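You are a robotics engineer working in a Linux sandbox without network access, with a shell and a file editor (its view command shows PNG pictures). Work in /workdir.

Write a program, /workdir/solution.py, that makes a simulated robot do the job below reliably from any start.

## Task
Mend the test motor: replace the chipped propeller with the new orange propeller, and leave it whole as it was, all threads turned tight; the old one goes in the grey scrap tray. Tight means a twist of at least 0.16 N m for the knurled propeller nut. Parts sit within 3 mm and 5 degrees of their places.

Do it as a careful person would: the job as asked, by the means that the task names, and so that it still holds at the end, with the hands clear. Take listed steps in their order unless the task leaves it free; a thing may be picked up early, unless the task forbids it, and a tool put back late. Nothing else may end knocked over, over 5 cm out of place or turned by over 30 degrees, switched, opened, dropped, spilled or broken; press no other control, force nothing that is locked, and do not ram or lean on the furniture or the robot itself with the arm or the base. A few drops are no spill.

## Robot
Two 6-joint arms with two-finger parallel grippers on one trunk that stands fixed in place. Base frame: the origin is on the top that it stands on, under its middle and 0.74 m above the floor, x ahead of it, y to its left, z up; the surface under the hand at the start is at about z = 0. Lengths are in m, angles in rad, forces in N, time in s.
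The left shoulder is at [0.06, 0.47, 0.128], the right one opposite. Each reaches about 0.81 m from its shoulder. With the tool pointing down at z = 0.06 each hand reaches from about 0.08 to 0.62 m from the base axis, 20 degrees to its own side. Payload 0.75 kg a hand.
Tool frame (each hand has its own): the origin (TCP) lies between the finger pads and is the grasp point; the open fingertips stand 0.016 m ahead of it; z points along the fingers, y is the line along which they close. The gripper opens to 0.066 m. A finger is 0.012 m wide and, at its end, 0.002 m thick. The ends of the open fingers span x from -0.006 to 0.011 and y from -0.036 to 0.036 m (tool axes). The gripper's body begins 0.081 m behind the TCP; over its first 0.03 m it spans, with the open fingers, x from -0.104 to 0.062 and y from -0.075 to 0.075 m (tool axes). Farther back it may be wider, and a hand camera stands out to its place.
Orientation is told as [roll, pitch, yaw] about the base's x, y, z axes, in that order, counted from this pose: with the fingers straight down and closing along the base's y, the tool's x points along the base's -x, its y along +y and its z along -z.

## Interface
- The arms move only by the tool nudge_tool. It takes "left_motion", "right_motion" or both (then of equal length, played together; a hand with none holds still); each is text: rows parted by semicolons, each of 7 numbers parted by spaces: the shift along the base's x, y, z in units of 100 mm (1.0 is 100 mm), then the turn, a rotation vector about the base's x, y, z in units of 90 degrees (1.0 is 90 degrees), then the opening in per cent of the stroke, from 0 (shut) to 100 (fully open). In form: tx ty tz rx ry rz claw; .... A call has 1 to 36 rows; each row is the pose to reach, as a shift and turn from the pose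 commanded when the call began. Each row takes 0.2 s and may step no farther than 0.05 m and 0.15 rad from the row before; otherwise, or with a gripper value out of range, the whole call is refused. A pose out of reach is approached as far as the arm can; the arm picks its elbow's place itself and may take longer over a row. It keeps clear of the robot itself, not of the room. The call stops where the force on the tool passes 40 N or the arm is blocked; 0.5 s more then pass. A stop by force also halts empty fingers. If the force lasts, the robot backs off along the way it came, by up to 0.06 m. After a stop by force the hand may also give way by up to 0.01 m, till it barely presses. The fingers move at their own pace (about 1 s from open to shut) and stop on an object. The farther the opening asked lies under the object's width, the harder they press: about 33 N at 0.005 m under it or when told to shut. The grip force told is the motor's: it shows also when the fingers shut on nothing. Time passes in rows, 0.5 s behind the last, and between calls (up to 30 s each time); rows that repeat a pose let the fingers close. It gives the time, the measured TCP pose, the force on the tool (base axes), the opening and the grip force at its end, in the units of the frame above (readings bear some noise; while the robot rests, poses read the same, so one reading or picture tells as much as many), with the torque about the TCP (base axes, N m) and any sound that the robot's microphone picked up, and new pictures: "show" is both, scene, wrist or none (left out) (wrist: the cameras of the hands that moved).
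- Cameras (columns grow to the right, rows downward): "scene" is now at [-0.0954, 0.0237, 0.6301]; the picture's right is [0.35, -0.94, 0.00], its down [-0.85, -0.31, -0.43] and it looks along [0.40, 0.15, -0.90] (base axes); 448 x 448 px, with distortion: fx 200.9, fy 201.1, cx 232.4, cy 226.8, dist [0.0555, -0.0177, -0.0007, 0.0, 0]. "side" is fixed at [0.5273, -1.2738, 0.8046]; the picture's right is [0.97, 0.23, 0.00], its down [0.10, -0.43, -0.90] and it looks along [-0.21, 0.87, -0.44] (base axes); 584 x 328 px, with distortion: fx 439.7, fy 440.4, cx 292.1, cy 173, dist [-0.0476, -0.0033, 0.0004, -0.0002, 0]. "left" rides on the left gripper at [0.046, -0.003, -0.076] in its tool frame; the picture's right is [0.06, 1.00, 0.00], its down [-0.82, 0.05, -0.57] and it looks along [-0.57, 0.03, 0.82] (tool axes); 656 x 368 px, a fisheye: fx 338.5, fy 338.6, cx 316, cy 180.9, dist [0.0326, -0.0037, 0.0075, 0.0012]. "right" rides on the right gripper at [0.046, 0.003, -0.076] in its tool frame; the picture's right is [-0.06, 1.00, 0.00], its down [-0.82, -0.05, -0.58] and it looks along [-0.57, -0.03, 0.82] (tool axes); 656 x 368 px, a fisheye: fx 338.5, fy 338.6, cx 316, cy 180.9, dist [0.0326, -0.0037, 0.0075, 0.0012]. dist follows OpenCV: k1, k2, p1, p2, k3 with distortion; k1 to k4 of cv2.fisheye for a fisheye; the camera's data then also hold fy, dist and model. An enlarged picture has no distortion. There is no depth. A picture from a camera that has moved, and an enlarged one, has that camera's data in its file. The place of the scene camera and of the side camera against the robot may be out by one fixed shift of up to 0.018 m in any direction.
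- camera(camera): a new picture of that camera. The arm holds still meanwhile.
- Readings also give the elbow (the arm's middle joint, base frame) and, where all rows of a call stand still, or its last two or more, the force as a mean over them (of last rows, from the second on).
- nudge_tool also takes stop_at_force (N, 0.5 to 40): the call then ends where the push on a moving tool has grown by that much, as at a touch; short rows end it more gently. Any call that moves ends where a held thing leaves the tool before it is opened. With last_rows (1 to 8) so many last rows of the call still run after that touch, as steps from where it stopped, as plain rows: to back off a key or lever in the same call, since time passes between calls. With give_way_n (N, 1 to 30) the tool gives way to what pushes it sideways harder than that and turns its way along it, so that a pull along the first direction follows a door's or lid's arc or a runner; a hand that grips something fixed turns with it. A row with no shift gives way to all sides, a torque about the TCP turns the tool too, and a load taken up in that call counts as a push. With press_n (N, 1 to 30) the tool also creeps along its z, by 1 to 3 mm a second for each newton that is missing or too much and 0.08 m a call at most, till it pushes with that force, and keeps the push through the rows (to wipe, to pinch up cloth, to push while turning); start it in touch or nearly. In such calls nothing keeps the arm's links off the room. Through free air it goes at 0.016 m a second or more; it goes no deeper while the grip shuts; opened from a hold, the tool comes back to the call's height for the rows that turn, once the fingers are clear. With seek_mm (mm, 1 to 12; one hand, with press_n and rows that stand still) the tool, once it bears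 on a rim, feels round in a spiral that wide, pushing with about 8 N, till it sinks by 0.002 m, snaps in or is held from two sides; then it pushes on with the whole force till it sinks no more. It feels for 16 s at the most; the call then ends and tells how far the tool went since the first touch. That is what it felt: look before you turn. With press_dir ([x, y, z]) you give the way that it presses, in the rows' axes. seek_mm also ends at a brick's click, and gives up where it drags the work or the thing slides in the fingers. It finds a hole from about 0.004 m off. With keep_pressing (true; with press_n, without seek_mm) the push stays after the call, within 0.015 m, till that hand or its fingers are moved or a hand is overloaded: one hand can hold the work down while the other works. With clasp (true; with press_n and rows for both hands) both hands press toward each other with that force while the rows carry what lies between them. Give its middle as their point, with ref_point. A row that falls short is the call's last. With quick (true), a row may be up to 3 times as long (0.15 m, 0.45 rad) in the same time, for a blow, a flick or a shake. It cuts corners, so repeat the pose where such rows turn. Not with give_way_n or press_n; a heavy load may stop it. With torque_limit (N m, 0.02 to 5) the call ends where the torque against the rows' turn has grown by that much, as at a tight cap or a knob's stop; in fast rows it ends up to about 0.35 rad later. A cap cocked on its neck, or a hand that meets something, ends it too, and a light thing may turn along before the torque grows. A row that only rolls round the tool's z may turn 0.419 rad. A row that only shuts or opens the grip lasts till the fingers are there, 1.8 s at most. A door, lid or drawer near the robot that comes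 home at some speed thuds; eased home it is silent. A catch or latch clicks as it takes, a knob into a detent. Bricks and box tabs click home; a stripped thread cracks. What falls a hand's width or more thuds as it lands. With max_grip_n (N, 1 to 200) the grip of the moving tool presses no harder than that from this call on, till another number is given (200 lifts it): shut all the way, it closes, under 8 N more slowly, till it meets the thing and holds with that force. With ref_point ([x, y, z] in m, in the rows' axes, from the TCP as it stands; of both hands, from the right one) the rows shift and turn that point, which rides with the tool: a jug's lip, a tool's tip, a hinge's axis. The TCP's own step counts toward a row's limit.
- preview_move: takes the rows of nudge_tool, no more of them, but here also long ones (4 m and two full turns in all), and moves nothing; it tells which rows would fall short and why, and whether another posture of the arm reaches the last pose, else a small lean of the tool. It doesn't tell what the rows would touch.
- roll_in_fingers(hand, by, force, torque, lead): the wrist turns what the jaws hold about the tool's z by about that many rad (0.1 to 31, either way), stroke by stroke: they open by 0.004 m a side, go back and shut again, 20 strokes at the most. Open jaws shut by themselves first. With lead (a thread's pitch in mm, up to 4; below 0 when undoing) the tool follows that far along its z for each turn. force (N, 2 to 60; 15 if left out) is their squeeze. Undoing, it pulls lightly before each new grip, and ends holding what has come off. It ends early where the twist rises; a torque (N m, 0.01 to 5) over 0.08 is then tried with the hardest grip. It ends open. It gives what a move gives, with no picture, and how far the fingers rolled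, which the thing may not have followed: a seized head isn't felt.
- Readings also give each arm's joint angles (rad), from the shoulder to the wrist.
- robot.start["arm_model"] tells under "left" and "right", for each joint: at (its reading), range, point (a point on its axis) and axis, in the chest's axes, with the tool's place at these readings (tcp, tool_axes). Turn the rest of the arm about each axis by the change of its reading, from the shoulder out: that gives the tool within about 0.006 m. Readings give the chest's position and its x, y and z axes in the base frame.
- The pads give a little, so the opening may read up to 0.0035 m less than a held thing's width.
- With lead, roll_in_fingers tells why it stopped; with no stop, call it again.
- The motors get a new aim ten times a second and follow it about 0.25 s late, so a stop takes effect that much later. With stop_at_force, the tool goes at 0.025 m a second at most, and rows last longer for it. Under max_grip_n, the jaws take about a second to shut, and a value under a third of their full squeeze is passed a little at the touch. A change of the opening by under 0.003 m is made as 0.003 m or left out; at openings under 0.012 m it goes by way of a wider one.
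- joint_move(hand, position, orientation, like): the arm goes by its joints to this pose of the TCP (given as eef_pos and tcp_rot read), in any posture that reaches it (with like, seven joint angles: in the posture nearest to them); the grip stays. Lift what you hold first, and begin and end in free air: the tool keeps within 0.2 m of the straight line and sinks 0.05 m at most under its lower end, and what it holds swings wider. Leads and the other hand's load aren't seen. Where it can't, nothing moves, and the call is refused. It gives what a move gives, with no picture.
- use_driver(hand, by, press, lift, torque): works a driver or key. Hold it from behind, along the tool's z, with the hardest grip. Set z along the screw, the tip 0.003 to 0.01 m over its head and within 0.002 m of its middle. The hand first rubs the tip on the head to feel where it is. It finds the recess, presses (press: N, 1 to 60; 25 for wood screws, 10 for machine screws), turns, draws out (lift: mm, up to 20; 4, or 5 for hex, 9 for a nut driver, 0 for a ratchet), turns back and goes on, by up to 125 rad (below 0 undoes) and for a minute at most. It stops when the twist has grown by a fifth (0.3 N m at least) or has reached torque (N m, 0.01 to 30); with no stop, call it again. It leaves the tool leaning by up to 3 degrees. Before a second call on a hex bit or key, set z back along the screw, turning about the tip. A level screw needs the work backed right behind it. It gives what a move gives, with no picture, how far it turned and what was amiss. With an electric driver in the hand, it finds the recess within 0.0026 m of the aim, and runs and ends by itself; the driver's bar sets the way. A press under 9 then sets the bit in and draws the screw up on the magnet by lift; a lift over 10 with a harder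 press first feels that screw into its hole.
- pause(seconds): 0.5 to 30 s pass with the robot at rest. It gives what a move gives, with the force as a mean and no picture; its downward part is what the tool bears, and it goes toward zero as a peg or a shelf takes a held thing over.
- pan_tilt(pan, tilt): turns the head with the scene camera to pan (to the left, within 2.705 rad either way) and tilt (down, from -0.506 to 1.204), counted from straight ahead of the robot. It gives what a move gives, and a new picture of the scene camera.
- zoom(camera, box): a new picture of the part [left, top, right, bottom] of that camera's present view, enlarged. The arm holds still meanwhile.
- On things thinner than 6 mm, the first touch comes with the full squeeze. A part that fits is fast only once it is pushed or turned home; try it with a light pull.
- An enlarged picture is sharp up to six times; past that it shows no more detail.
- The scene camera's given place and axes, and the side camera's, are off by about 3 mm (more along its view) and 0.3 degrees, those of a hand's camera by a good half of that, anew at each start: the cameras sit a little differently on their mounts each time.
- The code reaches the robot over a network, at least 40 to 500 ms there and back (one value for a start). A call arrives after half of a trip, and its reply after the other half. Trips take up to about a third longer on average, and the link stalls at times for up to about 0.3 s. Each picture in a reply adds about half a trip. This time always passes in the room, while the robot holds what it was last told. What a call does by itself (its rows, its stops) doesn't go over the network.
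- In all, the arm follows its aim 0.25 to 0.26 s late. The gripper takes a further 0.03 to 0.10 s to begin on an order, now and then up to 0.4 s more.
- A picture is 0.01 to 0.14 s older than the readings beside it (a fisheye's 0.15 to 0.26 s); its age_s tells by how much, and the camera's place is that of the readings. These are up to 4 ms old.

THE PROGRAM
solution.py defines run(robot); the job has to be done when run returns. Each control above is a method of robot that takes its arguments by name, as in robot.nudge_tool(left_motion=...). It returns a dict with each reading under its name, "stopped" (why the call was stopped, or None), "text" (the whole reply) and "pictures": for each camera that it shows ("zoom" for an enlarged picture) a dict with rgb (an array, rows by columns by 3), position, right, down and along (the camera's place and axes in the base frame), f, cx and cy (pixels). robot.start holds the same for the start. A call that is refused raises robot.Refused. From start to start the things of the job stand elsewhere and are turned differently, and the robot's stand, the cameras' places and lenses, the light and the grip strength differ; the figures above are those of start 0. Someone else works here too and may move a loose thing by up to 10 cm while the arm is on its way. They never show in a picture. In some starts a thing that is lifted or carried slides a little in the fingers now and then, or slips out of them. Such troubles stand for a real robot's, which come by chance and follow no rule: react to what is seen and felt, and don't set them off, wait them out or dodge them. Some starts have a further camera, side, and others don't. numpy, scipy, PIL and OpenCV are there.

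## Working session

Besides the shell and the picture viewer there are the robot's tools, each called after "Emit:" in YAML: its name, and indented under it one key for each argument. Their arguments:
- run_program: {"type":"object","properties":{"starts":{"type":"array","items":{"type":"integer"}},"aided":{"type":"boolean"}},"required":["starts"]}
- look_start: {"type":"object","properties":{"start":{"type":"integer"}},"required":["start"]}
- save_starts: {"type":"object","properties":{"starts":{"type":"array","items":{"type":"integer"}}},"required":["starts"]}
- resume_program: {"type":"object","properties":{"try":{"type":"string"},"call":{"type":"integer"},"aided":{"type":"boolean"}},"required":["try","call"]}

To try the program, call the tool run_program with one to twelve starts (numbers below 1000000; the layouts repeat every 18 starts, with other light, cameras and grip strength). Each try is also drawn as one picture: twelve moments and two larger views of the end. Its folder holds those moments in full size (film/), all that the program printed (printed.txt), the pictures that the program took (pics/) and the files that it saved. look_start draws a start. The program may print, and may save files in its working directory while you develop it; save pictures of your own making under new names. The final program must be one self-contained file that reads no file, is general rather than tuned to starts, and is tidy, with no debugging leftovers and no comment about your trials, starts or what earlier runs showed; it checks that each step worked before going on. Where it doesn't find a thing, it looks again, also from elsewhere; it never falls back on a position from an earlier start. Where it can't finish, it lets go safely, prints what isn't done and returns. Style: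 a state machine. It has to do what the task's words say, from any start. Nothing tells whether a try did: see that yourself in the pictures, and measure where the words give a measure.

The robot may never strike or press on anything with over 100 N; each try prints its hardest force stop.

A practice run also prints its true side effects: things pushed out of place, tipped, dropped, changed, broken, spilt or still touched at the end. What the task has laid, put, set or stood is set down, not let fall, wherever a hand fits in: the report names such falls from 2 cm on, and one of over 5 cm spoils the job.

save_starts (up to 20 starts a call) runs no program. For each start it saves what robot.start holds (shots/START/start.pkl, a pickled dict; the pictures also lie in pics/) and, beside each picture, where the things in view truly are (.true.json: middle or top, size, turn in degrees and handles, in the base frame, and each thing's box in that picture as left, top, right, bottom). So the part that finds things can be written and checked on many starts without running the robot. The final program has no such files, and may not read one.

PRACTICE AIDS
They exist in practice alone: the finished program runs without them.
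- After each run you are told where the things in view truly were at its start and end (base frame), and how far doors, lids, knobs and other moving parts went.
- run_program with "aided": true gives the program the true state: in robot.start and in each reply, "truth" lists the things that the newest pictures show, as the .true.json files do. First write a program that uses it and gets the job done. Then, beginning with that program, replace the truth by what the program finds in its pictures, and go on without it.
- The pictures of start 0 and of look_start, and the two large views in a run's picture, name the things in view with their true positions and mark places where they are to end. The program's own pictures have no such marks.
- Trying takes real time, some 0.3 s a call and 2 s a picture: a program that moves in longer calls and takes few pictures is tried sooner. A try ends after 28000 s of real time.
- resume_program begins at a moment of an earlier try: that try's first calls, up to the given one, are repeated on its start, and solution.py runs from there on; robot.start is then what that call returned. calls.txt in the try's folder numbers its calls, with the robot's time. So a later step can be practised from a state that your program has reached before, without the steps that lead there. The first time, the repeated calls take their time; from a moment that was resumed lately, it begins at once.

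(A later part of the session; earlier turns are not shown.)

```bash
cd /workdir; python3 -c "
import pickle,numpy as np,json,glob
for i in range(18):
    s=pickle.load(open(f'shots/{i}/start.pkl','rb'))
    print('---',i,list(s['pictures']),s['left_eef_pos'],s['right_eef_pos'],s.get('chest position'),s.get('head pan, tilt'))
    seen={}
    for f in glob.glob(f'shots/{i}/pics/*.true.json'):
        t=json.load(open(f))
        t=t if isinstance(t,list) else t.get('things',t)
        for o in t: seen[o['name']]=o
    for n,o in seen.items(): print('   ',{k:v for k,v in o.items() if k not in('box',)})
" | head -250
```

```text
--- 0 ['scene', 'right', 'left', 'side'] [0.3037, 0.2877, 0.2819] [0.2888, -0.026, 0.2669] [-0.0002, -0.0001, 0.1279] [0.353, 1.127]
    {'name': 'motor test stand', 'centre': [0.325, 0.084, 0.061], 'size': [0.13, 0.13, 0.122], 'yaw': -130.0, 'tilt': 0, 'foot_top_z': [0.0, 0.122]}
    {'name': 'orange propeller', 'centre': [0.293, 0.359, 0.006], 'size': [0.229, 0.025, 0.012], 'yaw': -160.0, 'tilt': 0, 'foot_top_z': [0.0, 0.012]}
    {'name': 'white spinner cone', 'centre': [0.325, 0.084, 0.115], 'size': [0.039, 0.039, 0.048], 'yaw': -130.0, 'tilt': 0, 'foot_top_z': [0.091, 0.139]}
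    {'name': 'chipped propeller', 'centre': [0.331, 0.092, 0.083], 'size': [0.204, 0.025, 0.012], 'yaw': -130.0, 'tilt': 0, 'foot_top_z': [0.077, 0.089]}
    {'name': 'scrap', 'top': [0.219, -0.121, 0.004], 'size': [0.079, 0.264], 'yaw': -94.0}
    {'name': 'grey scrap tray', 'centre': [0.219, -0.121, 0.011], 'size': [0.085, 0.27, 0.022], 'yaw': -94.0, 'tilt': 0, 'foot_top_z': [0.0, 0.022]}
    {'name': 'yellow supply lead', 'centre': [0.266, -0.25, 0.003], 'corners': [[0.193, -0.229, 0.002], [0.188, -0.275, 0.002], [0.398, -0.26, 0.015], [0.398, -0.26, 0.015]], 'top_z': 0.015}
    {'name': 'leaflet', 'centre': [0.573, 0.118, 0.133], 'size': [0.42, 0.193, 0.265], 'yaw': -95.0, 'tilt': 0, 'foot_top_z': [0.0, 0.265]}
    {'name': 'yellow plug', 'centre': [0.305, -0.29, 0.006], 'size': [0.014, 0.012, 0.045], 'yaw': -90.0, 'tilt': 90, 'foot_top_z': [0.0, 0.012]}
    {'name': 'white plug', 'centre': [0.325, -0.343, 0.006], 'size': [0.017, 0.012, 0.043], 'yaw': -90.0, 'tilt': 90, 'foot_top_z': [0.0, 0.012]}
--- 1 ['scene', 'right', 'left', 'side'] [0.302, 0.2907, 0.3255] [0.3959, -0.4696, 0.2049] [-0.0, -0.0001, 0.1279] [0.241, 1.11]
    {'name': 'motor test stand', 'centre': [0.273, 0.125, 0.061], 'size': [0.13, 0.13, 0.122], 'yaw': -114.0, 'tilt': 0, 'foot_top_z': [0.0, 0.122]}
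    {'name': 'orange propeller', 'centre': [0.361, 0.307, 0.006], 'size': [0.229, 0.025, 0.012], 'yaw': -30.0, 'tilt': 0, 'foot_top_z': [0.0, 0.012]}
    {'name': 'white spinner cone', 'centre': [0.273, 0.125, 0.115], 'size': [0.039, 0.039, 0.048], 'yaw': -114.0, 'tilt': 0, 'foot_top_z': [0.091, 0.139]}
    {'name': 'chipped propeller', 'centre': [0.277, 0.134, 0.083], 'size': [0.204, 0.025, 0.012], 'yaw': -114.0, 'tilt': 0, 'foot_top_z': [0.077, 0.089]}
    {'name': 'scrap', 'top': [0.241, -0.099, 0.004], 'size': [0.079, 0.264], 'yaw': -62.0}
    {'name': 'red plug', 'centre': [0.378, -0.493, 0.006], 'size': [0.014, 0.012, 0.05], 'yaw': -90.0, 'tilt': 90, 'foot_top_z': [0.0, 0.012]}
    {'name': 'white plug', 'centre': [0.374, -0.343, 0.006], 'size': [0.017, 0.012, 0.043], 'yaw': -90.0, 'tilt': 90, 'foot_top_z': [0.0, 0.012]}
    {'name': 'purple hard-case pack', 'centre': [0.472, -0.625, 0.028], 'size': [0.139, 0.047, 0.047], 'yaw': -90.0, 'tilt': 0, 'foot_top_z': [0.004, 0.051]}
    {'name': 'white lead', 'centre': [0.279, -0.395, 0.002], 'corners': [[0.244, -0.35, 0.002], [0.246, -0.437, 0.002], [0.354, -0.447, 0.006], [0.354, -0.343, 0.006]], 'top_z': 0.006}
    {'name': 'yellow plug', 'centre': [0.355, -0.29, 0.006], 'size': [0.014, 0.012, 0.045], 'yaw': -90.0, 'tilt': 90, 'foot_top_z': [0.0, 0.012]}
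    {'name': 'yellow supply lead', 'centre': [0.316, -0.251, 0.003], 'corners': [[0.242, -0.229, 0.002], [0.238, -0.275, 0.002], [0.447, -0.26, 0.015], [0.447, -0.26, 0.015]], 'top_z': 0.015}
--- 2 ['scene', 'right', 'left', 'side'] [0.3084, 0.2833, 0.3269] [0.3507, -0.053, 0.2465] [0.0002, 0.0, 0.1282] [0.197, 1.037]
    {'name': 'motor test stand', 'centre': [0.376, 0.106, 0.061], 'size': [0.13, 0.13, 0.122], 'yaw': -44.0, 'tilt': 0, 'foot_top_z': [0.0, 0.122]}
    {'name': 'orange propeller', 'centre': [0.288, 0.234, 0.006], 'size': [0.229, 0.025, 0.012], 'yaw': 177.0, 'tilt': 0, 'foot_top_z': [0.0, 0.012]}
    {'name': 'white spinner cone', 'centre': [0.376, 0.106, 0.115], 'size': [0.039, 0.039, 0.048], 'yaw': -44.0, 'tilt': 0, 'foot_top_z': [0.091, 0.139]}
    {'name': 'chipped propeller', 'centre': [0.369, 0.113, 0.083], 'size': [0.204, 0.025, 0.012], 'yaw': -44.0, 'tilt': 0, 'foot_top_z': [0.077, 0.089]}
    {'name': 'scrap', 'top': [0.215, -0.078, 0.004], 'size': [0.079, 0.264], 'yaw': -105.0}
    {'name': 'grey scrap tray', 'centre': [0.215, -0.078, 0.011], 'size': [0.085, 0.27, 0.022], 'yaw': -105.0, 'tilt': 0, 'foot_top_z': [0.0, 0.022]}
    {'name': 'yellow supply lead', 'centre': [0.266, -0.201, 0.003], 'corners': [[0.192, -0.179, 0.002], [0.188, -0.225, 0.002], [0.397, -0.21, 0.015], [0.397, -0.21, 0.015]], 'top_z': 0.015}
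    {'name': 'yellow plug', 'centre': [0.305, -0.24, 0.006], 'size': [0.014, 0.012, 0.045], 'yaw': -90.0, 'tilt': 90, 'foot_top_z': [0.0, 0.012]}
    {'name': 'leaflet', 'centre': [0.593, 0.125, 0.133], 'size': [0.42, 0.193, 0.265], 'yaw': -91.0, 'tilt': 0, 'foot_top_z': [0.0, 0.265]}
    {'name': 'white plug', 'centre': [0.324, -0.397, 0.006], 'size': [0.017, 0.012, 0.043], 'yaw': -90.0, 'tilt': 90, 'foot_top_z': [0.0, 0.012]}
    {'name': 'white lead', 'centre': [0.229, -0.345, 0.002], 'corners': [[0.194, -0.3, 0.002], [0.196, -0.387, 0.002], [0.304, -0.397, 0.006], [0.304, -0.293, 0.006]], 'top_z': 0.006}
--- 3 ['scene', 'right', 'left', 'side'] [0.2746, 0.4175, 0.347] [0.3957, -0.4701, 0.2046] [-0.0, 0.0, 0.128] [0.237, 0.927]
    {'name': 'motor test stand', 'centre': [0.255, 0.153, 0.061], 'size': [0.13, 0.13, 0.122], 'yaw': -86.0, 'tilt': 0, 'foot_top_z': [0.0, 0.122]}
    {'name': 'orange propeller', 'centre': [0.361, 0.317, 0.006], 'size': [0.229, 0.025, 0.012], 'yaw': 153.0, 'tilt': 0, 'foot_top_z': [0.0, 0.012]}
    {'name': 'white spinner cone', 'centre': [0.255, 0.153, 0.115], 'size': [0.039, 0.039, 0.048], 'yaw': -86.0, 'tilt': 0, 'foot_top_z': [0.091, 0.139]}
    {'name': 'chipped propeller', 'centre': [0.254, 0.163, 0.083], 'size': [0.204, 0.025, 0.012], 'yaw': -86.0, 'tilt': 0, 'foot_top_z': [0.077, 0.089]}
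    {'name': 'scrap', 'top': [0.226, -0.038, 0.004], 'size': [0.079, 0.264], 'yaw': -87.0}
    {'name': 'white plug', 'centre': [0.324, -0.343, 0.006], 'size': [0.017, 0.012, 0.043], 'yaw': -90.0, 'tilt': 90, 'foot_top_z': [0.0, 0.012]}
    {'name': 'red plug', 'centre': [0.328, -0.493, 0.006], 'size': [0.014, 0.012, 0.05], 'yaw': -90.0, 'tilt': 90, 'foot_top_z': [0.0, 0.012]}
    {'name': 'purple hard-case pack', 'centre': [0.422, -0.625, 0.028], 'size': [0.139, 0.047, 0.047], 'yaw': -90.0, 'tilt': 0, 'foot_top_z': [0.004, 0.051]}
    {'name': 'white lead', 'centre': [0.229, -0.395, 0.002], 'corners': [[0.194, -0.35, 0.002], [0.196, -0.437, 0.002], [0.304, -0.447, 0.006], [0.304, -0.343, 0.006]], 'top_z': 0.006}
    {'name': 'yellow plug', 'centre': [0.305, -0.29, 0.006], 'size': [0.014, 0.012, 0.045], 'yaw': -90.0, 'tilt': 90, 'foot_top_z': [0.0, 0.012]}
    {'name': 'yellow supply lead', 'centre': [0.266, -0.251, 0.003], 'corners': [[0.192, -0.229, 0.002], [0.188, -0.275, 0.002], [0.397, -0.26, 0.015], [0.397, -0.26, 0.015]], 'top_z': 0.015}
--- 4 ['scene', 'right', 'left', 'side'] [0.2884, 0.2065, 0.2964] [0.2786, -0.0793, 0.2743] [0.0001, -0.0001, 0.1277] [0.024, 0.859]
    {'name': 'motor test stand', 'centre': [0.431, 0.086, 0.061], 'size': [0.13, 0.13, 0.122], 'yaw': -88.0, 'tilt': 0, 'foot_top_z': [0.0, 0.122]}
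    {'name': 'orange propeller', 'centre': [0.457, 0.284, 0.006], 'size': [0.229, 0.025, 0.012], 'yaw': -99.0, 'tilt': 0, 'foot_top_z': [0.0, 0.012]}
    {'name': 'white spinner cone', 'centre': [0.431, 0.086, 0.115], 'size': [0.039, 0.039, 0.048], 'yaw': -88.0, 'tilt': 0, 'foot_top_z': [0.091, 0.139]}
    {'name': 'chipped propeller', 'centre': [0.431, 0.096, 0.083], 'size': [0.204, 0.025, 0.012], 'yaw': -88.0, 'tilt': 0, 'foot_top_z': [0.077, 0.089]}
    {'name': 'scrap', 'top': [0.287, -0.06, 0.004], 'size': [0.079, 0.264], 'yaw': -97.0}
    {'name': 'grey scrap tray', 'centre': [0.287, -0.06, 0.011], 'size': [0.085, 0.27, 0.022], 'yaw': -97.0, 'tilt': 0, 'foot_top_z': [0.0, 0.022]}
    {'name': 'yellow supply lead', 'centre': [0.316, -0.251, 0.003], 'corners': [[0.242, -0.229, 0.002], [0.238, -0.275, 0.002], [0.447, -0.26, 0.015], [0.447, -0.26, 0.015]], 'top_z': 0.015}
    {'name': 'yellow plug', 'centre': [0.355, -0.29, 0.006], 'size': [0.014, 0.012, 0.045], 'yaw': -90.0, 'tilt': 90, 'foot_top_z': [0.0, 0.012]}
    {'name': 'white plug', 'centre': [0.374, -0.343, 0.006], 'size': [0.017, 0.012, 0.043], 'yaw': -90.0, 'tilt': 90, 'foot_top_z': [0.0, 0.012]}
    {'name': 'leaflet', 'centre': [0.636, -0.004, 0.133], 'size': [0.42, 0.193, 0.265], 'yaw': -87.0, 'tilt': 0, 'foot_top_z': [0.0, 0.265]}
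    {'name': 'white lead', 'centre': [0.279, -0.395, 0.002], 'corners': [[0.244, -0.35, 0.002], [0.246, -0.437, 0.002], [0.354, -0.447, 0.006], [0.354, -0.343, 0.006]], 'top_z': 0.006}
--- 5 ['scene', 'right', 'left', 'side'] [0.3365, 0.2489, 0.2482] [0.272, -0.1014, 0.2923] [-0.0001, 0.0, 0.1279] [0.192, 0.96]
    {'name': 'motor test stand', 'centre': [0.388, 0.048, 0.061], 'size': [0.13, 0.13, 0.122], 'yaw': -82.0, 'tilt': 0, 'foot_top_z': [0.0, 0.122]}
    {'name': 'orange propeller', 'centre': [0.255, 0.214, 0.006], 'size': [0.229, 0.025, 0.012], 'yaw': 178.0, 'tilt': 0, 'foot_top_z': [0.0, 0.012]}
    {'name': 'white spinner cone', 'centre': [0.388, 0.048, 0.115], 'size': [0.039, 0.039, 0.048], 'yaw': -82.0, 'tilt': 0, 'foot_top_z': [0.091, 0.139]}
    {'name': 'chipped propeller', 'centre': [0.386, 0.058, 0.083], 'size': [0.204, 0.025, 0.012], 'yaw': -82.0, 'tilt': 0, 'foot_top_z': [0.077, 0.089]}
    {'name': 'scrap', 'top': [0.194, -0.119, 0.004], 'size': [0.079, 0.264], 'yaw': -84.0}
    {'name': 'grey scrap tray', 'centre': [0.194, -0.119, 0.011], 'size': [0.085, 0.27, 0.022], 'yaw': -84.0, 'tilt': 0, 'foot_top_z': [0.0, 0.022]}
    {'name': 'yellow supply lead', 'centre': [0.266, -0.25, 0.003], 'corners': [[0.193, -0.229, 0.002], [0.188, -0.275, 0.002], [0.398, -0.26, 0.015], [0.398, -0.26, 0.015]], 'top_z': 0.015}
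    {'name': 'yellow plug', 'centre': [0.305, -0.29, 0.006], 'size': [0.014, 0.012, 0.045], 'yaw': -90.0, 'tilt': 90, 'foot_top_z': [0.0, 0.012]}
    {'name': 'leaflet', 'centre': [0.597, 0.072, 0.133], 'size': [0.42, 0.193, 0.265], 'yaw': -92.0, 'tilt': 0, 'foot_top_z': [0.0, 0.265]}
    {'name': 'white plug', 'centre': [0.325, -0.343, 0.006], 'size': [0.017, 0.012, 0.043], 'yaw': -90.0, 'tilt': 90, 'foot_top_z': [0.0, 0.012]}
    {'name': 'white lead', 'centre': [0.229, -0.395, 0.002], 'corners': [[0.194, -0.35, 0.002], [0.196, -0.437, 0.002], [0.304, -0.447, 0.006], [0.304, -0.343, 0.006]], 'top_z': 0.006}
--- 6 ['scene', 'right', 'left', 'side'] [0.2759, 0.2226, 0.3098] [0.3468, -0.0734, 0.2463] [0.0001, 0.0002, 0.128] [0.054, 1.197]
    {'name': 'motor test stand', 'centre': [0.289, 0.057, 0.061], 'size': [0.13, 0.13, 0.122], 'yaw': -107.0, 'tilt': 0, 'foot_top_z': [0.0, 0.122]}
    {'name': 'orange propeller', 'centre': [0.254, 0.212, 0.006], 'size': [0.229, 0.025, 0.012], 'yaw': 178.0, 'tilt': 0, 'foot_top_z': [0.0, 0.012]}
    {'name': 'white spinner cone', 'centre': [0.289, 0.057, 0.115], 'size': [0.039, 0.039, 0.048], 'yaw': -107.0, 'tilt': 0, 'foot_top_z': [0.091, 0.139]}
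    {'name': 'chipped propeller', 'centre': [0.292, 0.067, 0.083], 'size': [0.204, 0.025, 0.012], 'yaw': -107.0, 'tilt': 0, 'foot_top_z': [0.077, 0.089]}
    {'name': 'scrap', 'top': [0.272, -0.092, 0.004], 'size': [0.079, 0.264], 'yaw': -94.0}
    {'name': 'grey scrap tray', 'centre': [0.272, -0.092, 0.011], 'size': [0.085, 0.27, 0.022], 'yaw': -94.0, 'tilt': 0, 'foot_top_z': [0.0, 0.022]}
    {'name': 'yellow supply lead', 'centre': [0.316, -0.25, 0.003], 'corners': [[0.243, -0.229, 0.002], [0.238, -0.275, 0.002], [0.448, -0.26, 0.015], [0.448, -0.26, 0.015]], 'top_z': 0.015}
    {'name': 'yellow plug', 'centre': [0.355, -0.29, 0.006], 'size': [0.014, 0.012, 0.045], 'yaw': -90.0, 'tilt': 90, 'foot_top_z': [0.0, 0.012]}
    {'name': 'white plug', 'centre': [0.375, -0.447, 0.006], 'size': [0.017, 0.012, 0.043], 'yaw': -90.0, 'tilt': 90, 'foot_top_z': [0.0, 0.012]}
    {'name': 'leaflet', 'centre': [0.629, 0.175, 0.133], 'size': [0.42, 0.193, 0.265], 'yaw': -85.0, 'tilt': 0, 'foot_top_z': [0.0, 0.265]}
    {'name': 'white lead', 'centre': [0.279, -0.395, 0.002], 'corners': [[0.244, -0.35, 0.002], [0.246, -0.437, 0.002], [0.354, -0.447, 0.006], [0.354, -0.343, 0.006]], 'top_z': 0.006}
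--- 7 ['scene', 'right', 'left', 'side'] [0.2887, 0.3789, 0.3216] [0.3962, -0.4695, 0.2047] [-0.0, -0.0002, 0.128] [0.161, 1.133]
    {'name': 'motor test stand', 'centre': [0.315, 0.146, 0.061], 'size': [0.13, 0.13, 0.122], 'yaw': -25.0, 'tilt': 0, 'foot_top_z': [0.0, 0.122]}
    {'name': 'orange propeller', 'centre': [0.296, 0.281, 0.006], 'size': [0.229, 0.025, 0.012], 'yaw': -6.0, 'tilt': 0, 'foot_top_z': [0.0, 0.012]}
    {'name': 'white spinner cone', 'centre': [0.315, 0.146, 0.115], 'size': [0.039, 0.039, 0.048], 'yaw': -25.0, 'tilt': 0, 'foot_top_z': [0.091, 0.139]}
    {'name': 'chipped propeller', 'centre': [0.306, 0.151, 0.083], 'size': [0.204, 0.025, 0.012], 'yaw': -25.0, 'tilt': 0, 'foot_top_z': [0.077, 0.089]}
    {'name': 'scrap', 'top': [0.201, -0.063, 0.004], 'size': [0.079, 0.264], 'yaw': -83.0}
    {'name': 'purple hard-case pack', 'centre': [0.422, -0.575, 0.028], 'size': [0.139, 0.047, 0.047], 'yaw': -90.0, 'tilt': 0, 'foot_top_z': [0.004, 0.051]}
    {'name': 'red plug', 'centre': [0.328, -0.443, 0.006], 'size': [0.014, 0.012, 0.05], 'yaw': -90.0, 'tilt': 90, 'foot_top_z': [0.0, 0.012]}
    {'name': 'white plug', 'centre': [0.324, -0.293, 0.006], 'size': [0.017, 0.012, 0.043], 'yaw': -90.0, 'tilt': 90, 'foot_top_z': [0.0, 0.012]}
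    {'name': 'white lead', 'centre': [0.229, -0.345, 0.002], 'corners': [[0.194, -0.3, 0.002], [0.196, -0.387, 0.002], [0.304, -0.397, 0.006], [0.304, -0.293, 0.006]], 'top_z': 0.006}
    {'name': 'yellow plug', 'centre': [0.305, -0.24, 0.006], 'size': [0.014, 0.012, 0.045], 'yaw': -90.0, 'tilt': 90, 'foot_top_z': [0.0, 0.012]}
    {'name': 'yellow supply lead', 'centre': [0.266, -0.201, 0.003], 'corners': [[0.192, -0.179, 0.002], [0.188, -0.225, 0.002], [0.397, -0.21, 0.015], [0.397, -0.21, 0.015]], 'top_z': 0.015}
--- 8 ['scene', 'right', 'left', 'side'] [0.2775, 0.2216, 0.3025] [0.3475, -0.069, 0.2462] [-0.0001, -0.0, 0.1278] [0.061, 1.072]
    {'name': 'motor test stand', 'centre': [0.369, 0.073, 0.061], 'size': [0.13, 0.13, 0.122], 'yaw': -64.0, 'tilt': 0, 'foot_top_z': [0.0, 0.122]}
    {'name': 'orange propeller', 'centre': [0.24, 0.244, 0.006], 'size': [0.229, 0.025, 0.012], 'yaw': -21.0, 'tilt': 0, 'foot_top_z': [0.0, 0.012]}
    {'name': 'white spinner cone', 'centre': [0.369, 0.073, 0.115], 'size': [0.039, 0.039, 0.048], 'yaw': -64.0, 'tilt': 0, 'foot_top_z': [0.091, 0.139]}
    {'name': 'chipped propeller', 'centre': [0.365, 0.082, 0.083], 'size': [0.204, 0.025, 0.012], 'yaw': -64.0, 'tilt': 0, 'foot_top_z': [0.077, 0.089]}
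    {'name': 'scrap', 'top': [0.245, -0.111, 0.004], 'size': [0.079, 0.264], 'yaw': -83.0}
    {'name': 'grey scrap tray', 'centre': [0.245, -0.111, 0.011], 'size': [0.085, 0.27, 0.022], 'yaw': -83.0, 'tilt': 0, 'foot_top_z': [0.0, 0.022]}
< truncated lines 103-119 >
...0.006}
--- 10 ['scene', 'right', 'left', 'side'] [0.2772, 0.2213, 0.3019] [0.2891, -0.0278, 0.2466] [-0.0002, -0.0, 0.128] [0.262, 0.976]
    {'name': 'motor test stand', 'centre': [0.344, 0.117, 0.061], 'size': [0.13, 0.13, 0.122], 'yaw': -66.0, 'tilt': 0, 'foot_top_z': [0.0, 0.122]}
    {'name': 'orange propeller', 'centre': [0.254, 0.319, 0.006], 'size': [0.229, 0.025, 0.012], 'yaw': -39.0, 'tilt': 0, 'foot_top_z': [0.0, 0.012]}
    {'name': 'white spinner cone', 'centre': [0.344, 0.117, 0.115], 'size': [0.039, 0.039, 0.048], 'yaw': -66.0, 'tilt': 0, 'foot_top_z': [0.091, 0.139]}
    {'name': 'chipped propeller', 'centre': [0.34, 0.126, 0.083], 'size': [0.204, 0.025, 0.012], 'yaw': -66.0, 'tilt': 0, 'foot_top_z': [0.077, 0.089]}
    {'name': 'scrap', 'top': [0.23, -0.069, 0.004], 'size': [0.079, 0.264], 'yaw': -72.0}
    {'name': 'grey scrap tray', 'centre': [0.23, -0.069, 0.011], 'size': [0.085, 0.27, 0.022], 'yaw': -72.0, 'tilt': 0, 'foot_top_z': [0.0, 0.022]}
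    {'name': 'yellow supply lead', 'centre': [0.266, -0.251, 0.003], 'corners': [[0.192, -0.229, 0.002], [0.188, -0.275, 0.002], [0.397, -0.26, 0.015], [0.397, -0.26, 0.015]], 'top_z': 0.015}
    {'name': 'leaflet', 'centre': [0.566, 0.057, 0.133], 'size': [0.42, 0.193, 0.265], 'yaw': -88.0, 'tilt': 0, 'foot_top_z': [0.0, 0.265]}
    {'name': 'yellow plug', 'centre': [0.305, -0.29, 0.006], 'size': [0.014, 0.012, 0.045], 'yaw': -90.0, 'tilt': 90, 'foot_top_z': [0.0, 0.012]}
    {'name': 'white plug', 'centre': [0.324, -0.343, 0.006], 'size': [0.017, 0.012, 0.043], 'yaw': -90.0, 'tilt': 90, 'foot_top_z': [0.0, 0.012]}
    {'name': 'white lead', 'centre': [0.229, -0.395, 0.002], 'corners': [[0.194, -0.35, 0.002], [0.196, -0.437, 0.002], [0.304, -0.447, 0.006], [0.304, -0.343, 0.006]], 'top_z': 0.006}
--- 11 ['scene', 'right', 'left', 'side'] [0.4052, 0.4437, 0.2878] [0.3962, -0.4699, 0.2046] [0.0001, 0.0001, 0.128] [0.487, 1.103]
    {'name': 'motor test stand', 'centre': [0.344, 0.16, 0.061], 'size': [0.13, 0.13, 0.122], 'yaw': -71.0, 'tilt': 0, 'foot_top_z': [0.0, 0.122]}
    {'name': 'orange propeller', 'centre': [0.367, 0.332, 0.006], 'size': [0.229, 0.025, 0.012], 'yaw': -1.0, 'tilt': 0, 'foot_top_z': [0.0, 0.012]}
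    {'name': 'white spinner cone', 'centre': [0.344, 0.16, 0.115], 'size': [0.039, 0.039, 0.048], 'yaw': -71.0, 'tilt': 0, 'foot_top_z': [0.091, 0.139]}
    {'name': 'chipped propeller', 'centre': [0.341, 0.169, 0.083], 'size': [0.204, 0.025, 0.012], 'yaw': -71.0, 'tilt': 0, 'foot_top_z': [0.077, 0.089]}
    {'name': 'scrap', 'top': [0.292, 0.012, 0.004], 'size': [0.079, 0.264], 'yaw': -91.0}
    {'name': 'purple hard-case pack', 'centre': [0.472, -0.525, 0.028], 'size': [0.139, 0.047, 0.047], 'yaw': -90.0, 'tilt': 0, 'foot_top_z': [0.004, 0.051]}
    {'name': 'red plug', 'centre': [0.378, -0.393, 0.006], 'size': [0.014, 0.012, 0.05], 'yaw': -90.0, 'tilt': 90, 'foot_top_z': [0.0, 0.012]}
    {'name': 'white plug', 'centre': [0.374, -0.243, 0.006], 'size': [0.017, 0.012, 0.043], 'yaw': -90.0, 'tilt': 90, 'foot_top_z': [0.0, 0.012]}
    {'name': 'white lead', 'centre': [0.279, -0.295, 0.002], 'corners': [[0.244, -0.25, 0.002], [0.246, -0.337, 0.002], [0.354, -0.347, 0.006], [0.354, -0.243, 0.006]], 'top_z': 0.006}
    {'name': 'yellow plug', 'centre': [0.355, -0.19, 0.006], 'size': [0.014, 0.012, 0.045], 'yaw': -90.0, 'tilt': 90, 'foot_top_z': [0.0, 0.012]}
    {'name': 'leaflet', 'centre': [0.623, 0.198, 0.133], 'size': [0.42, 0.193, 0.265], 'yaw': -91.0, 'tilt': 0, 'foot_top_z': [0.0, 0.265]}
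    {'name': 'yellow supply lead', 'centre': [0.316, -0.151, 0.003], 'corners': [[0.242, -0.129, 0.002], [0.238, -0.175, 0.002], [0.447, -0.16, 0.015], [0.447, -0.16, 0.015]], 'top_z': 0.015}
    {'name': 'green receiver battery', 'centre': [0.358, -0.85, 0.015], 'size': [0.056, 0.03, 0.03], 'yaw': -6.0, 'tilt': 0, 'foot_top_z': [0.0, 0.03]}
    {'name': 'orange receiver', 'centre': [0.258, -0.85, 0.009], 'size': [0.046, 0.028, 0.017], 'yaw': -170.0, 'tilt': 0, 'foot_top_z': [0.0, 0.017]}
--- 12 ['scene', 'right', 'left', 'side'] [0.2989, 0.2929, 0.3458] [0.2884, -0.035, 0.2469] [-0.0001, 0.0001, 0.128] [0.326, 1.138]
    {'name': 'motor test stand', 'centre': [0.375, 0.141, 0.061], 'size': [0.13, 0.13, 0.122], 'yaw': -92.0, 'tilt': 0, 'foot_top_z': [0.0, 0.122]}
    {'name': 'orange propeller', 'centre': [0.365, 0.355, 0.006], 'size': [0.229, 0.025, 0.012], 'yaw': -48.0, 'tilt': 0, 'foot_top_z': [0.0, 0.012]}
    {'name': 'white spinner cone', 'centre': [0.375, 0.141, 0.115], 'size': [0.039, 0.039, 0.048], 'yaw': -92.0, 'tilt': 0, 'foot_top_z': [0.091, 0.139]}
    {'name': 'chipped propeller', 'centre': [0.375, 0.151, 0.083], 'size': [0.204, 0.025, 0.012], 'yaw': -92.0, 'tilt': 0, 'foot_top_z': [0.077, 0.089]}
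    {'name': 'scrap', 'top': [0.229, -0.085, 0.004], 'size': [0.079, 0.264], 'yaw': -66.0}
    {'name': 'grey scrap tray', 'centre': [0.229, -0.085, 0.011], 'size': [0.085, 0.27, 0.022], 'yaw': -66.0, 'tilt': 0, 'foot_top_z': [0.0, 0.022]}
    {'name': 'yellow supply lead', 'centre': [0.316, -0.25, 0.003], 'corners': [[0.243, -0.229, 0.002], [0.238, -0.275, 0.002], [0.448, -0.26, 0.015], [0.448, -0.26, 0.015]], 'top_z': 0.015}
    {'name': 'yellow plug', 'centre': [0.355, -0.29, 0.006], 'size': [0.014, 0.012, 0.045], 'yaw': -90.0, 'tilt': 90, 'foot_top_z': [0.0, 0.012]}
    {'name': 'leaflet', 'centre': [0.629, 0.012, 0.133], 'size': [0.42, 0.193, 0.265], 'yaw': -86.0, 'tilt': 0, 'foot_top_z': [0.0, 0.265]}
    {'name': 'white plug', 'centre': [0.375, -0.343, 0.006], 'size': [0.017, 0.012, 0.043], 'yaw': -90.0, 'tilt': 90, 'foot_top_z': [0.0, 0.012]}
    {'name': 'white lead', 'centre': [0.279, -0.395, 0.002], 'corners': [[0.244, -0.35, 0.002], [0.246, -0.437, 0.002], [0.354, -0.447, 0.006], [0.354, -0.343, 0.006]], 'top_z': 0.006}
--- 13 ['scene', 'right', 'left', 'side'] [0.3054, 0.2869, 0.3049] [0.289, -0.0275, 0.2471] [0.0002, 0.0001, 0.1281] [0.309, 1.159]
    {'name': 'motor test stand', 'centre': [0.326, 0.129, 0.061], 'size': [0.13, 0.13, 0.122], 'yaw': -97.0, 'tilt': 0, 'foot_top_z': [0.0, 0.122]}
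    {'name': 'orange propeller', 'centre': [0.274, 0.304, 0.006], 'size': [0.229, 0.025, 0.012], 'yaw': 30.0, 'tilt': 0, 'foot_top_z': [0.0, 0.012]}
    {'name': 'white spinner cone', 'centre': [0.326, 0.129, 0.115], 'size': [0.039, 0.039, 0.048], 'yaw': -97.0, 'tilt': 0, 'foot_top_z': [0.091, 0.139]}
    {'name': 'chipped propeller', 'centre': [0.327, 0.139, 0.083], 'size': [0.204, 0.025, 0.012], 'yaw': -97.0, 'tilt': 0, 'foot_top_z': [0.077, 0.089]}
    {'name': 'scrap', 'top': [0.277, -0.07, 0.004], 'size': [0.079, 0.264], 'yaw': -73.0}
    {'name': 'grey scrap tray', 'centre': [0.277, -0.07, 0.011], 'size': [0.085, 0.27, 0.022], 'yaw': -73.0, 'tilt': 0, 'foot_top_z': [0.0, 0.022]}
    {'name': 'yellow supply lead', 'centre': [0.316, -0.251, 0.003], 'corners': [[0.242, -0.229, 0.002], [0.238, -0.275, 0.002], [0.447, -0.26, 0.015], [0.447, -0.26, 0.015]], 'top_z': 0.015}
    {'name': 'yellow plug', 'centre': [0.355, -0.29, 0.006], 'size': [0.014, 0.012, 0.045], 'yaw': -90.0, 'tilt': 90, 'foot_top_z': [0.0, 0.012]}
    {'name': 'leaflet', 'centre': [0.618, 0.117, 0.133], 'size': [0.42, 0.193, 0.265], 'yaw': -87.0, 'tilt': 0, 'foot_top_z': [0.0, 0.265]}
    {'name': 'white plug', 'centre': [0.374, -0.343, 0.006], 'size': [0.017, 0.012, 0.043], 'yaw': -90.0, 'tilt': 90, 'foot_top_z': [0.0, 0.012]}
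    {'name': 'white lead', 'centre': [0.279, -0.395, 0.002], 'corners': [[0.244, -0.35, 0.002], [0.246, -0.437, 0.002], [0.354, -0.447, 0.006], [0.354, -0.343, 0.006]], 'top_z': 0.006}
--- 14 ['scene', 'right', 'left', 'side'] [0.3505, 0.2294, 0.2481] [0.348, -0.0669, 0.2463] [0.0, 0.0001, 0.128] [-0.042, 0.993]
    {'name': 'motor test stand', 'centre': [0.411, 0.073, 0.061], 'size': [0.13, 0.13, 0.122], 'yaw': -110.0, 'tilt': 0, 'foot_top_z': [0.0, 0.122]}
    {'name': 'orange propeller', 'centre': [0.337, 0.238, 0.006], 'size': [0.229, 0.025, 0.012], 'yaw': -176.0, 'tilt': 0, 'foot_top_z': [0.0, 0.012]}
    {'name': 'white spinner cone', 'centre': [0.411, 0.073, 0.115], 'size': [0.039, 0.039, 0.048], 'yaw': -110.0, 'tilt': 0, 'foot_top_z': [0.091, 0.139]}
    {'name': 'chipped propeller', 'centre': [0.414, 0.082, 0.083], 'size': [0.204, 0.025, 0.012], 'yaw': -110.0, 'tilt': 0, 'foot_top_z': [0.077, 0.089]}
    {'name': 'scrap', 'top': [0.285, -0.098, 0.004], 'size': [0.079, 0.264], 'yaw': -77.0}
    {'name': 'grey scrap tray', 'centre': [0.285, -0.098, 0.011], 'size': [0.085, 0.27, 0.022], 'yaw': -77.0, 'tilt': 0, 'foot_top_z': [0.0, 0.022]}
    {'name': 'yellow supply lead', 'centre': [0.316, -0.251, 0.003], 'corners': [[0.242, -0.229, 0.002], [0.238, -0.275, 0.002], [0.447, -0.26, 0.015], [0.447, -0.26, 0.015]], 'top_z': 0.015}
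    {'name': 'leaflet', 'centre': [0.624, -0.004, 0.133], 'size': [0.42, 0.193, 0.265], 'yaw': -88.0, 'tilt': 0, 'foot_top_z': [0.0, 0.265]}
    {'name': 'yellow plug', 'centre': [0.355, -0.29, 0.006], 'size': [0.014, 0.012, 0.045], 'yaw': -90.0, 'tilt': 90, 'foot_top_z': [0.0, 0.012]}
    {'name': 'white plug', 'centre': [0.374, -0.447, 0.006], 'size': [0.017, 0.012, 0.043], 'yaw': -90.0, 'tilt': 90, 'foot_top_z': [0.0, 0.012]}
    {'name': 'white lead', 'centre': [0.279, -0.395, 0.002], 'corners': [[0.244, -0.35, 0.002], [0.246, -0.437, 0.002], [0.354, -0.447, 0.006], [0.354, -0.343, 0.006]], 'top_z': 0.006}
--- 15 ['scene', 'right', 'left', 'side'] [0.3698, 0.3133, 0.2862] [0.2887, -0.0287, 0.2462] [0.0001, 0.0002, 0.1279] [0.194, 1.096]
    {'name': 'motor test stand', 'centre': [0.382, 0.099, 0.061], 'size': [0.13, 0.13, 0.122], 'yaw': -67.0, 'tilt': 0, 'foot_top_z': [0.0, 0.122]}
    {'name': 'orange propeller', 'centre': [0.33, 0.285, 0.006], 'size': [0.229, 0.025, 0.012], 'yaw': 151.0, 'tilt': 0, 'foot_top_z': [0.0, 0.012]}
    {'name': 'white spinner cone', 'centre': [0.382, 0.099, 0.115], 'size': [0.039, 0.039, 0.048], 'yaw': -67.0, 'tilt': 0, 'foot_top_z': [0.091, 0.139]}
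    {'name': 'chipped propeller', 'centre': [0.379, 0.108, 0.083], 'size': [0.204, 0.025, 0.012], 'yaw': -67.0, 'tilt': 0, 'foot_top_z': [0.077, 0.089]}
    {'name': 'scrap', 'top': [0.263, -0.123, 0.004], 'size': [0.079, 0.264], 'yaw': -76.0}
    {'name': 'grey scrap tray', 'centre': [0.263, -0.123, 0.011], 'size': [0.085, 0.27, 0.022], 'yaw': -76.0, 'tilt': 0, 'foot_top_z': [0.0, 0.022]}
    {'name': 'yellow supply lead', 'centre': [0.316, -0.25, 0.003], 'corners': [[0.243, -0.229, 0.002], [0.238, -0.275, 0.002], [0.448, -0.26, 0.015], [0.448, -0.26, 0.015]], 'top_z': 0.015}
    {'name': 'yellow plug', 'centre': [0.355, -0.29, 0.006], 'size': [0.014, 0.012, 0.045], 'yaw': -90.0, 'tilt': 90, 'foot_top_z': [0.0, 0.012]}
    {'name': 'leaflet', 'centre': [0.618, 0.097, 0.133], 'size': [0.42, 0.193, 0.265], 'yaw': -86.0, 'tilt': 0, 'foot_top_z': [0.0, 0.265]}
    {'name': 'white plug', 'centre': [0.375, -0.343, 0.006], 'size': [0.017, 0.012, 0.043], 'yaw': -90.0, 'tilt': 90, 'foot_top_z': [0.0, 0.012]}
    {'name': 'white lead', 'centre': [0.279, -0.395, 0.002], 'corners': [[0.244, -0.35, 0.002], [0.246, -0.437, 0.002], [0.354, -0.447, 0.006], [0.354, -0.343, 0.006]], 'top_z': 0.006}
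--- 16 ['scene', 'right', 'left', 'side'] [0.393, 0.3484, 0.2488] [0.2868, -0.0467, 0.2684] [0.0, -0.0002, 0.1279] [0.333, 0.977]
    {'name': 'motor test stand', 'centre': [0.348, 0.085, 0.061], 'size': [0.13, 0.13, 0.122], 'yaw': -90.0, 'tilt': 0, 'foot_top_z': [0.0, 0.122]}
    {'name': 'orange propeller', 'centre': [0.346, 0.27, 0.006], 'size': [0.229, 0.025, 0.012], 'yaw': 148.0, 'tilt': 0, 'foot_top_z': [0.0, 0.012]}
    {'name': 'white spinner cone', 'centre': [0.348, 0.085, 0.115], 'size': [0.039, 0.039, 0.048], 'yaw': -90.0, 'tilt': 0, 'foot_top_z': [0.091, 0.139]}
    {'name': 'chipped propeller', 'centre': [0.348, 0.095, 0.083], 'size': [0.204, 0.025, 0.012], 'yaw': -90.0, 'tilt': 0, 'foot_top_z': [0.077, 0.089]}
    {'name': 'scrap', 'top': [0.265, -0.099, 0.004], 'size': [0.079, 0.264], 'yaw': -92.0}
    {'name': 'grey scrap tray', 'centre': [0.265, -0.099, 0.011], 'size': [0.085, 0.27, 0.022], 'yaw': -92.0, 'tilt': 0, 'foot_top_z': [0.0, 0.022]}
    {'name': 'leaflet', 'centre': [0.612, 0.149, 0.133], 'size': [0.42, 0.193, 0.265], 'yaw': -93.0, 'tilt': 0, 'foot_top_z': [0.0, 0.265]}
    {'name': 'yellow supply lead', 'centre': [0.316, -0.25, 0.003], 'corners': [[0.243, -0.229, 0.002], [0.238, -0.275, 0.002], [0.448, -0.26, 0.015], [0.448, -0.26, 0.015]], 'top_z': 0.015}
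    {'name': 'yellow plug', 'centre': [0.355, -0.29, 0.006], 'size': [0.014, 0.012, 0.045], 'yaw': -90.0, 'tilt': 90, 'foot_top_z': [0.0, 0.012]}
    {'name': 'white plug', 'centre': [0.375, -0.343, 0.006], 'size': [0.017, 0.012, 0.043], 'yaw': -90.0, 'tilt': 90, 'foot_top_z': [0.0, 0.012]}
    {'name': 'white lead', 'centre': [0.279, -0.395, 0.002], 'corners': [[0.244, -0.35, 0.002], [0.246, -0.437, 0.002], [0.354, -0.447, 0.006], [0.354, -0.343, 0.006]], 'top_z': 0.006}
--- 17 ['scene', 'right', 'left', 'side'] [0.2598, 0.3287, 0.3603] [0.3961, -0.4702, 0.2045] [-0.0002, -0.0001, 0.128] [0.215, 0.855]
    {'name': 'motor test stand', 'centre': [0.265, 0.255, 0.061], 'size': [0.13, 0.13, 0.122], 'yaw': -146.0, 'tilt': 0, 'foot_top_z': [0.0, 0.122]}
    {'name': 'orange propeller', 'centre': [0.412, 0.281, 0.006], 'size': [0.229, 0.025, 0.012], 'yaw': 99.0, 'tilt': 0, 'foot_top_z': [0.0, 0.012]}
    {'name': 'white spinner cone', 'centre': [0.265, 0.255, 0.115], 'size': [0.039, 0.039, 0.048], 'yaw': -146.0, 'tilt': 0, 'foot_top_z': [0.091, 0.139]}
    {'name': 'chipped propeller', 'centre': [0.273, 0.26, 0.083], 'size': [0.204, 0.025, 0.012], 'yaw': -146.0, 'tilt': 0, 'foot_top_z': [0.077, 0.089]}
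    {'name': 'scrap', 'top': [0.342, 0.029, 0.004], 'size': [0.079, 0.264], 'yaw': -102.0}
    {'name': 'purple hard-case pack', 'centre': [0.472, -0.525, 0.028], 'size': [0.139, 0.047, 0.047], 'yaw': -90.0, 'tilt': 0, 'foot_top_z': [0.004, 0.051]}
    {'name': 'red plug', 'centre': [0.378, -0.393, 0.006], 'size': [0.014, 0.012, 0.05], 'yaw': -90.0, 'tilt': 90, 'foot_top_z': [0.0, 0.012]}
    {'name': 'white plug', 'centre': [0.374, -0.243, 0.006], 'size': [0.017, 0.012, 0.043], 'yaw': -90.0, 'tilt': 90, 'foot_top_z': [0.0, 0.012]}
    {'name': 'white lead', 'centre': [0.279, -0.295, 0.002], 'corners': [[0.244, -0.25, 0.002], [0.246, -0.337, 0.002], [0.354, -0.347, 0.006], [0.354, -0.243, 0.006]], 'top_z': 0.006}
    {'name': 'yellow plug', 'centre': [0.355, -0.19, 0.006], 'size': [0.014, 0.012, 0.045], 'yaw': -90.0, 'tilt': 90, 'foot_top_z': [0.0, 0.012]}
    {'name': 'yellow supply lead', 'centre': [0.316, -0.151, 0.003], 'corners': [[0.242, -0.129, 0.002], [0.238, -0.175, 0.002], [0.447, -0.16, 0.015], [0.447, -0.16, 0.015]], 'top_z': 0.015}
    {'name': 'green receiver battery', 'centre': [0.358, -0.85, 0.015], 'size': [0.056, 0.03, 0.03], 'yaw': -6.0, 'tilt': 0, 'foot_top_z': [0.0, 0.03]}
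```

```bash
cd /workdir; cat > solution.py <<'EOF'
import numpy as np
def run(robot):
    r=robot.zoom(camera="scene", box=[205,45,345,185])
    r=robot.zoom(camera="scene", box=[220,150,295,225])
    r=robot.zoom(camera="side", box=[278,160,375,215])
    r=robot.zoom(camera="right", box=[270,160,500,368])
    r=robot.zoom(camera="left", box=[100,140,350,368])
    r=robot.zoom(camera="left", box=[20,0,230,130])
    print(r['text'])
    print({k:(v if k!='rgb' else v.shape) for k,v in r['pictures']['zoom'].items()})
    r=robot.nudge_tool(right_motion=";".join(f"0 {-0.3*i:.3f} 0 0 0 0 100" for i in range(1,9)),show="both")
    print(r['text'])
    r=robot.pan_tilt(pan=0.15,tilt=0.7)
    print(r['text'])
    r=robot.zoom(camera="scene", box=[150,140,320,300])
EOF
```

```text
(no output)
```

Emit:
run_program:
  starts: [0]
  aided: true

```text
start 0: the program ran to its end; ended at 7 s after 9 calls; force stops 0; side effects: none; picture: runs/002_start0/film.png
truly, at the start (base frame, m): motor test stand middle [0.325, 0.084, 0.061], turned -130.0 degrees; orange propeller middle [0.293, 0.359, 0.006], turned -160.0 degrees; white spinner cone middle [0.325, 0.084, 0.115], turned -130.0 degrees; chipped propeller middle [0.331, 0.092, 0.083], turned -130.0 degrees; scrap top [0.219, -0.121, 0.004], turned -94.0 degrees; grey scrap tray middle [0.219, -0.121, 0.011], turned -94.0 degrees; yellow supply lead middle [0.266, -0.25, 0.003]; leaflet middle [0.573, 0.118, 0.133], turned -95.0 degrees; yellow plug middle [0.305, -0.29, 0.006], turned -90.0 degrees; white plug middle [0.325, -0.343, 0.006], turned -90.0 degrees
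truly, at the end (base frame, m): motor test stand middle [0.325, 0.084, 0.061], turned -130.0 degrees; orange propeller middle [0.293, 0.359, 0.006], turned -160.0 degrees; white spinner cone middle [0.325, 0.084, 0.115], turned -130.0 degrees; chipped propeller middle [0.331, 0.092, 0.083], turned -130.0 degrees; scrap top [0.219, -0.121, 0.004], turned -94.0 degrees; yellow plug middle [0.305, -0.29, 0.006], turned -90.0 degrees; yellow supply lead middle [0.266, -0.25, 0.003]; white plug middle [0.325, -0.343, 0.006], turned -90.0 degrees; white lead middle [0.229, -0.395, 0.002]; grey scrap tray middle [0.219, -0.121, 0.011], turned -94.0 degrees; white plug middle [0.325, -0.447, 0.006], turned -90.0 degrees; red plug middle [0.328, -0.493, 0.006], turned -90.0 degrees; leaflet middle [0.573, 0.118, 0.133], turned -95.0 degrees
1.87 times; it has an f, cx and cy of its own
{'position': array([0.2572, 0.2841, 0.3575]), 'right': array([-0.0583,  0.9983,  0.0034]), 'down': array([0.819 , 0.0459, 0.572 ]), 'along': array([ 0.5708,  0.036 , -0.8203]), 'f': 633.5, 'cx': 821.1, 'cy': 627.7, 'age_s': 0.21, 'rgb': (656, 656, 3)}
time_s: 4.7
left_eef_pos: [0.304, 0.2875, 0.2824]
left_tcp_rot: [0.002, 0.005, -0.002]
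left_force: [-2.0, 1.8, -2.9]
left_wrist_torque: [-0.18, -0.13, -0.05]
left_gripper_width: 0.066
left_grip_force: 0.1
left_joint angles: [0.642, -0.164, 0.0, 1.573, 0.002, 1.738, 0.639]
left_elbow: [0.0679, 0.4641, 0.4339]
right_eef_pos: [0.2891, -0.2655, 0.2686]
right_tcp_rot: [-0.012, 0.017, 0.001]
right_force: [6.5, 6.1, 5.1]
right_wrist_torque: [-0.23, 0.12, -0.01]
right_gripper_width: 0.066
right_grip_force: 0.1
right_joint angles: [0.726, -0.152, 0.0, 1.607, 0.003, 1.709, 0.724]
right_elbow: [0.07, -0.461, 0.434]
right joints allow a turn about the tool's z of: [2.269, -3.665]
chest position: [-0.0002, -0.0001, 0.1279]
chest axes: [[1.0, 0.0, 0.0], [0.0, 1.0, 0.0], [0.0, 0.0, 1.0]]
head pan, tilt: [0.353, 1.127]
time_s: 6.5
left_eef_pos: [0.304, 0.2873, 0.2825]
left_tcp_rot: [0.002, 0.005, -0.002]
left_force: [-1.3, 2.4, -2.2]
left_wrist_torque: [-0.15, -0.12, -0.05]
left_gripper_width: 0.066
left_grip_force: 0.0
left_joint angles: [0.642, -0.164, 0.0, 1.573, 0.002, 1.738, 0.639]
left_elbow: [0.0679, 0.4641, 0.4339]
right_eef_pos: [0.2889, -0.2665, 0.2678]
right_tcp_rot: [-0.012, 0.019, 0.0]
right_force: [6.7, 6.3, 4.2]
right_wrist_torque: [-0.22, 0.17, -0.03]
right_gripper_width: 0.066
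right_grip_force: 0.1
right_joint angles: [0.724, -0.155, 0.0, 1.613, 0.003, 1.707, 0.723]
right_elbow: [0.0691, -0.4621, 0.434]
chest position: [-0.0002, -0.0001, 0.1279]
chest axes: [[1.0, 0.0, 0.0], [0.0, 1.0, 0.0], [0.0, 0.0, 1.0]]
head pan, tilt: [0.15, 0.702]
```

```bash
cd /workdir; ls -R runs; cat runs/002_start0/calls.txt
```

```text
runs:
002_start0

runs/002_start0:
calls.txt
film
film.png
pics
printed.txt
solution.py

runs/002_start0/film:
00_0s.png
01_0s.png
02_5s.png
03_5s.png
04_5s.png
05_5s.png
06_6s.png
07_6s.png
08_6s.png
09_6s.png
10_7s.png
11_7s.png

runs/002_start0/pics:
000_left.json
000_left.png
000_right.json
000_right.png
000_scene.json
000_scene.png
000_side.json
000_side.png
001_zoom.json
001_zoom.png
002_zoom.json
002_zoom.png
003_zoom.json
003_zoom.png
004_zoom.json
004_zoom.png
005_zoom.json
005_zoom.png
006_zoom.json
006_zoom.png
007_right.json
007_right.png
007_scene.json
007_scene.png
008_scene.json
008_scene.png
009_zoom.json
009_zoom.png
1 0.2 s zoom
2 0.5 s zoom
3 0.9 s zoom
4 1.3 s zoom
5 1.7 s zoom
6 2.1 s zoom
7 4.7 s nudge_tool
8 6.5 s pan_tilt
9 6.9 s zoom
```

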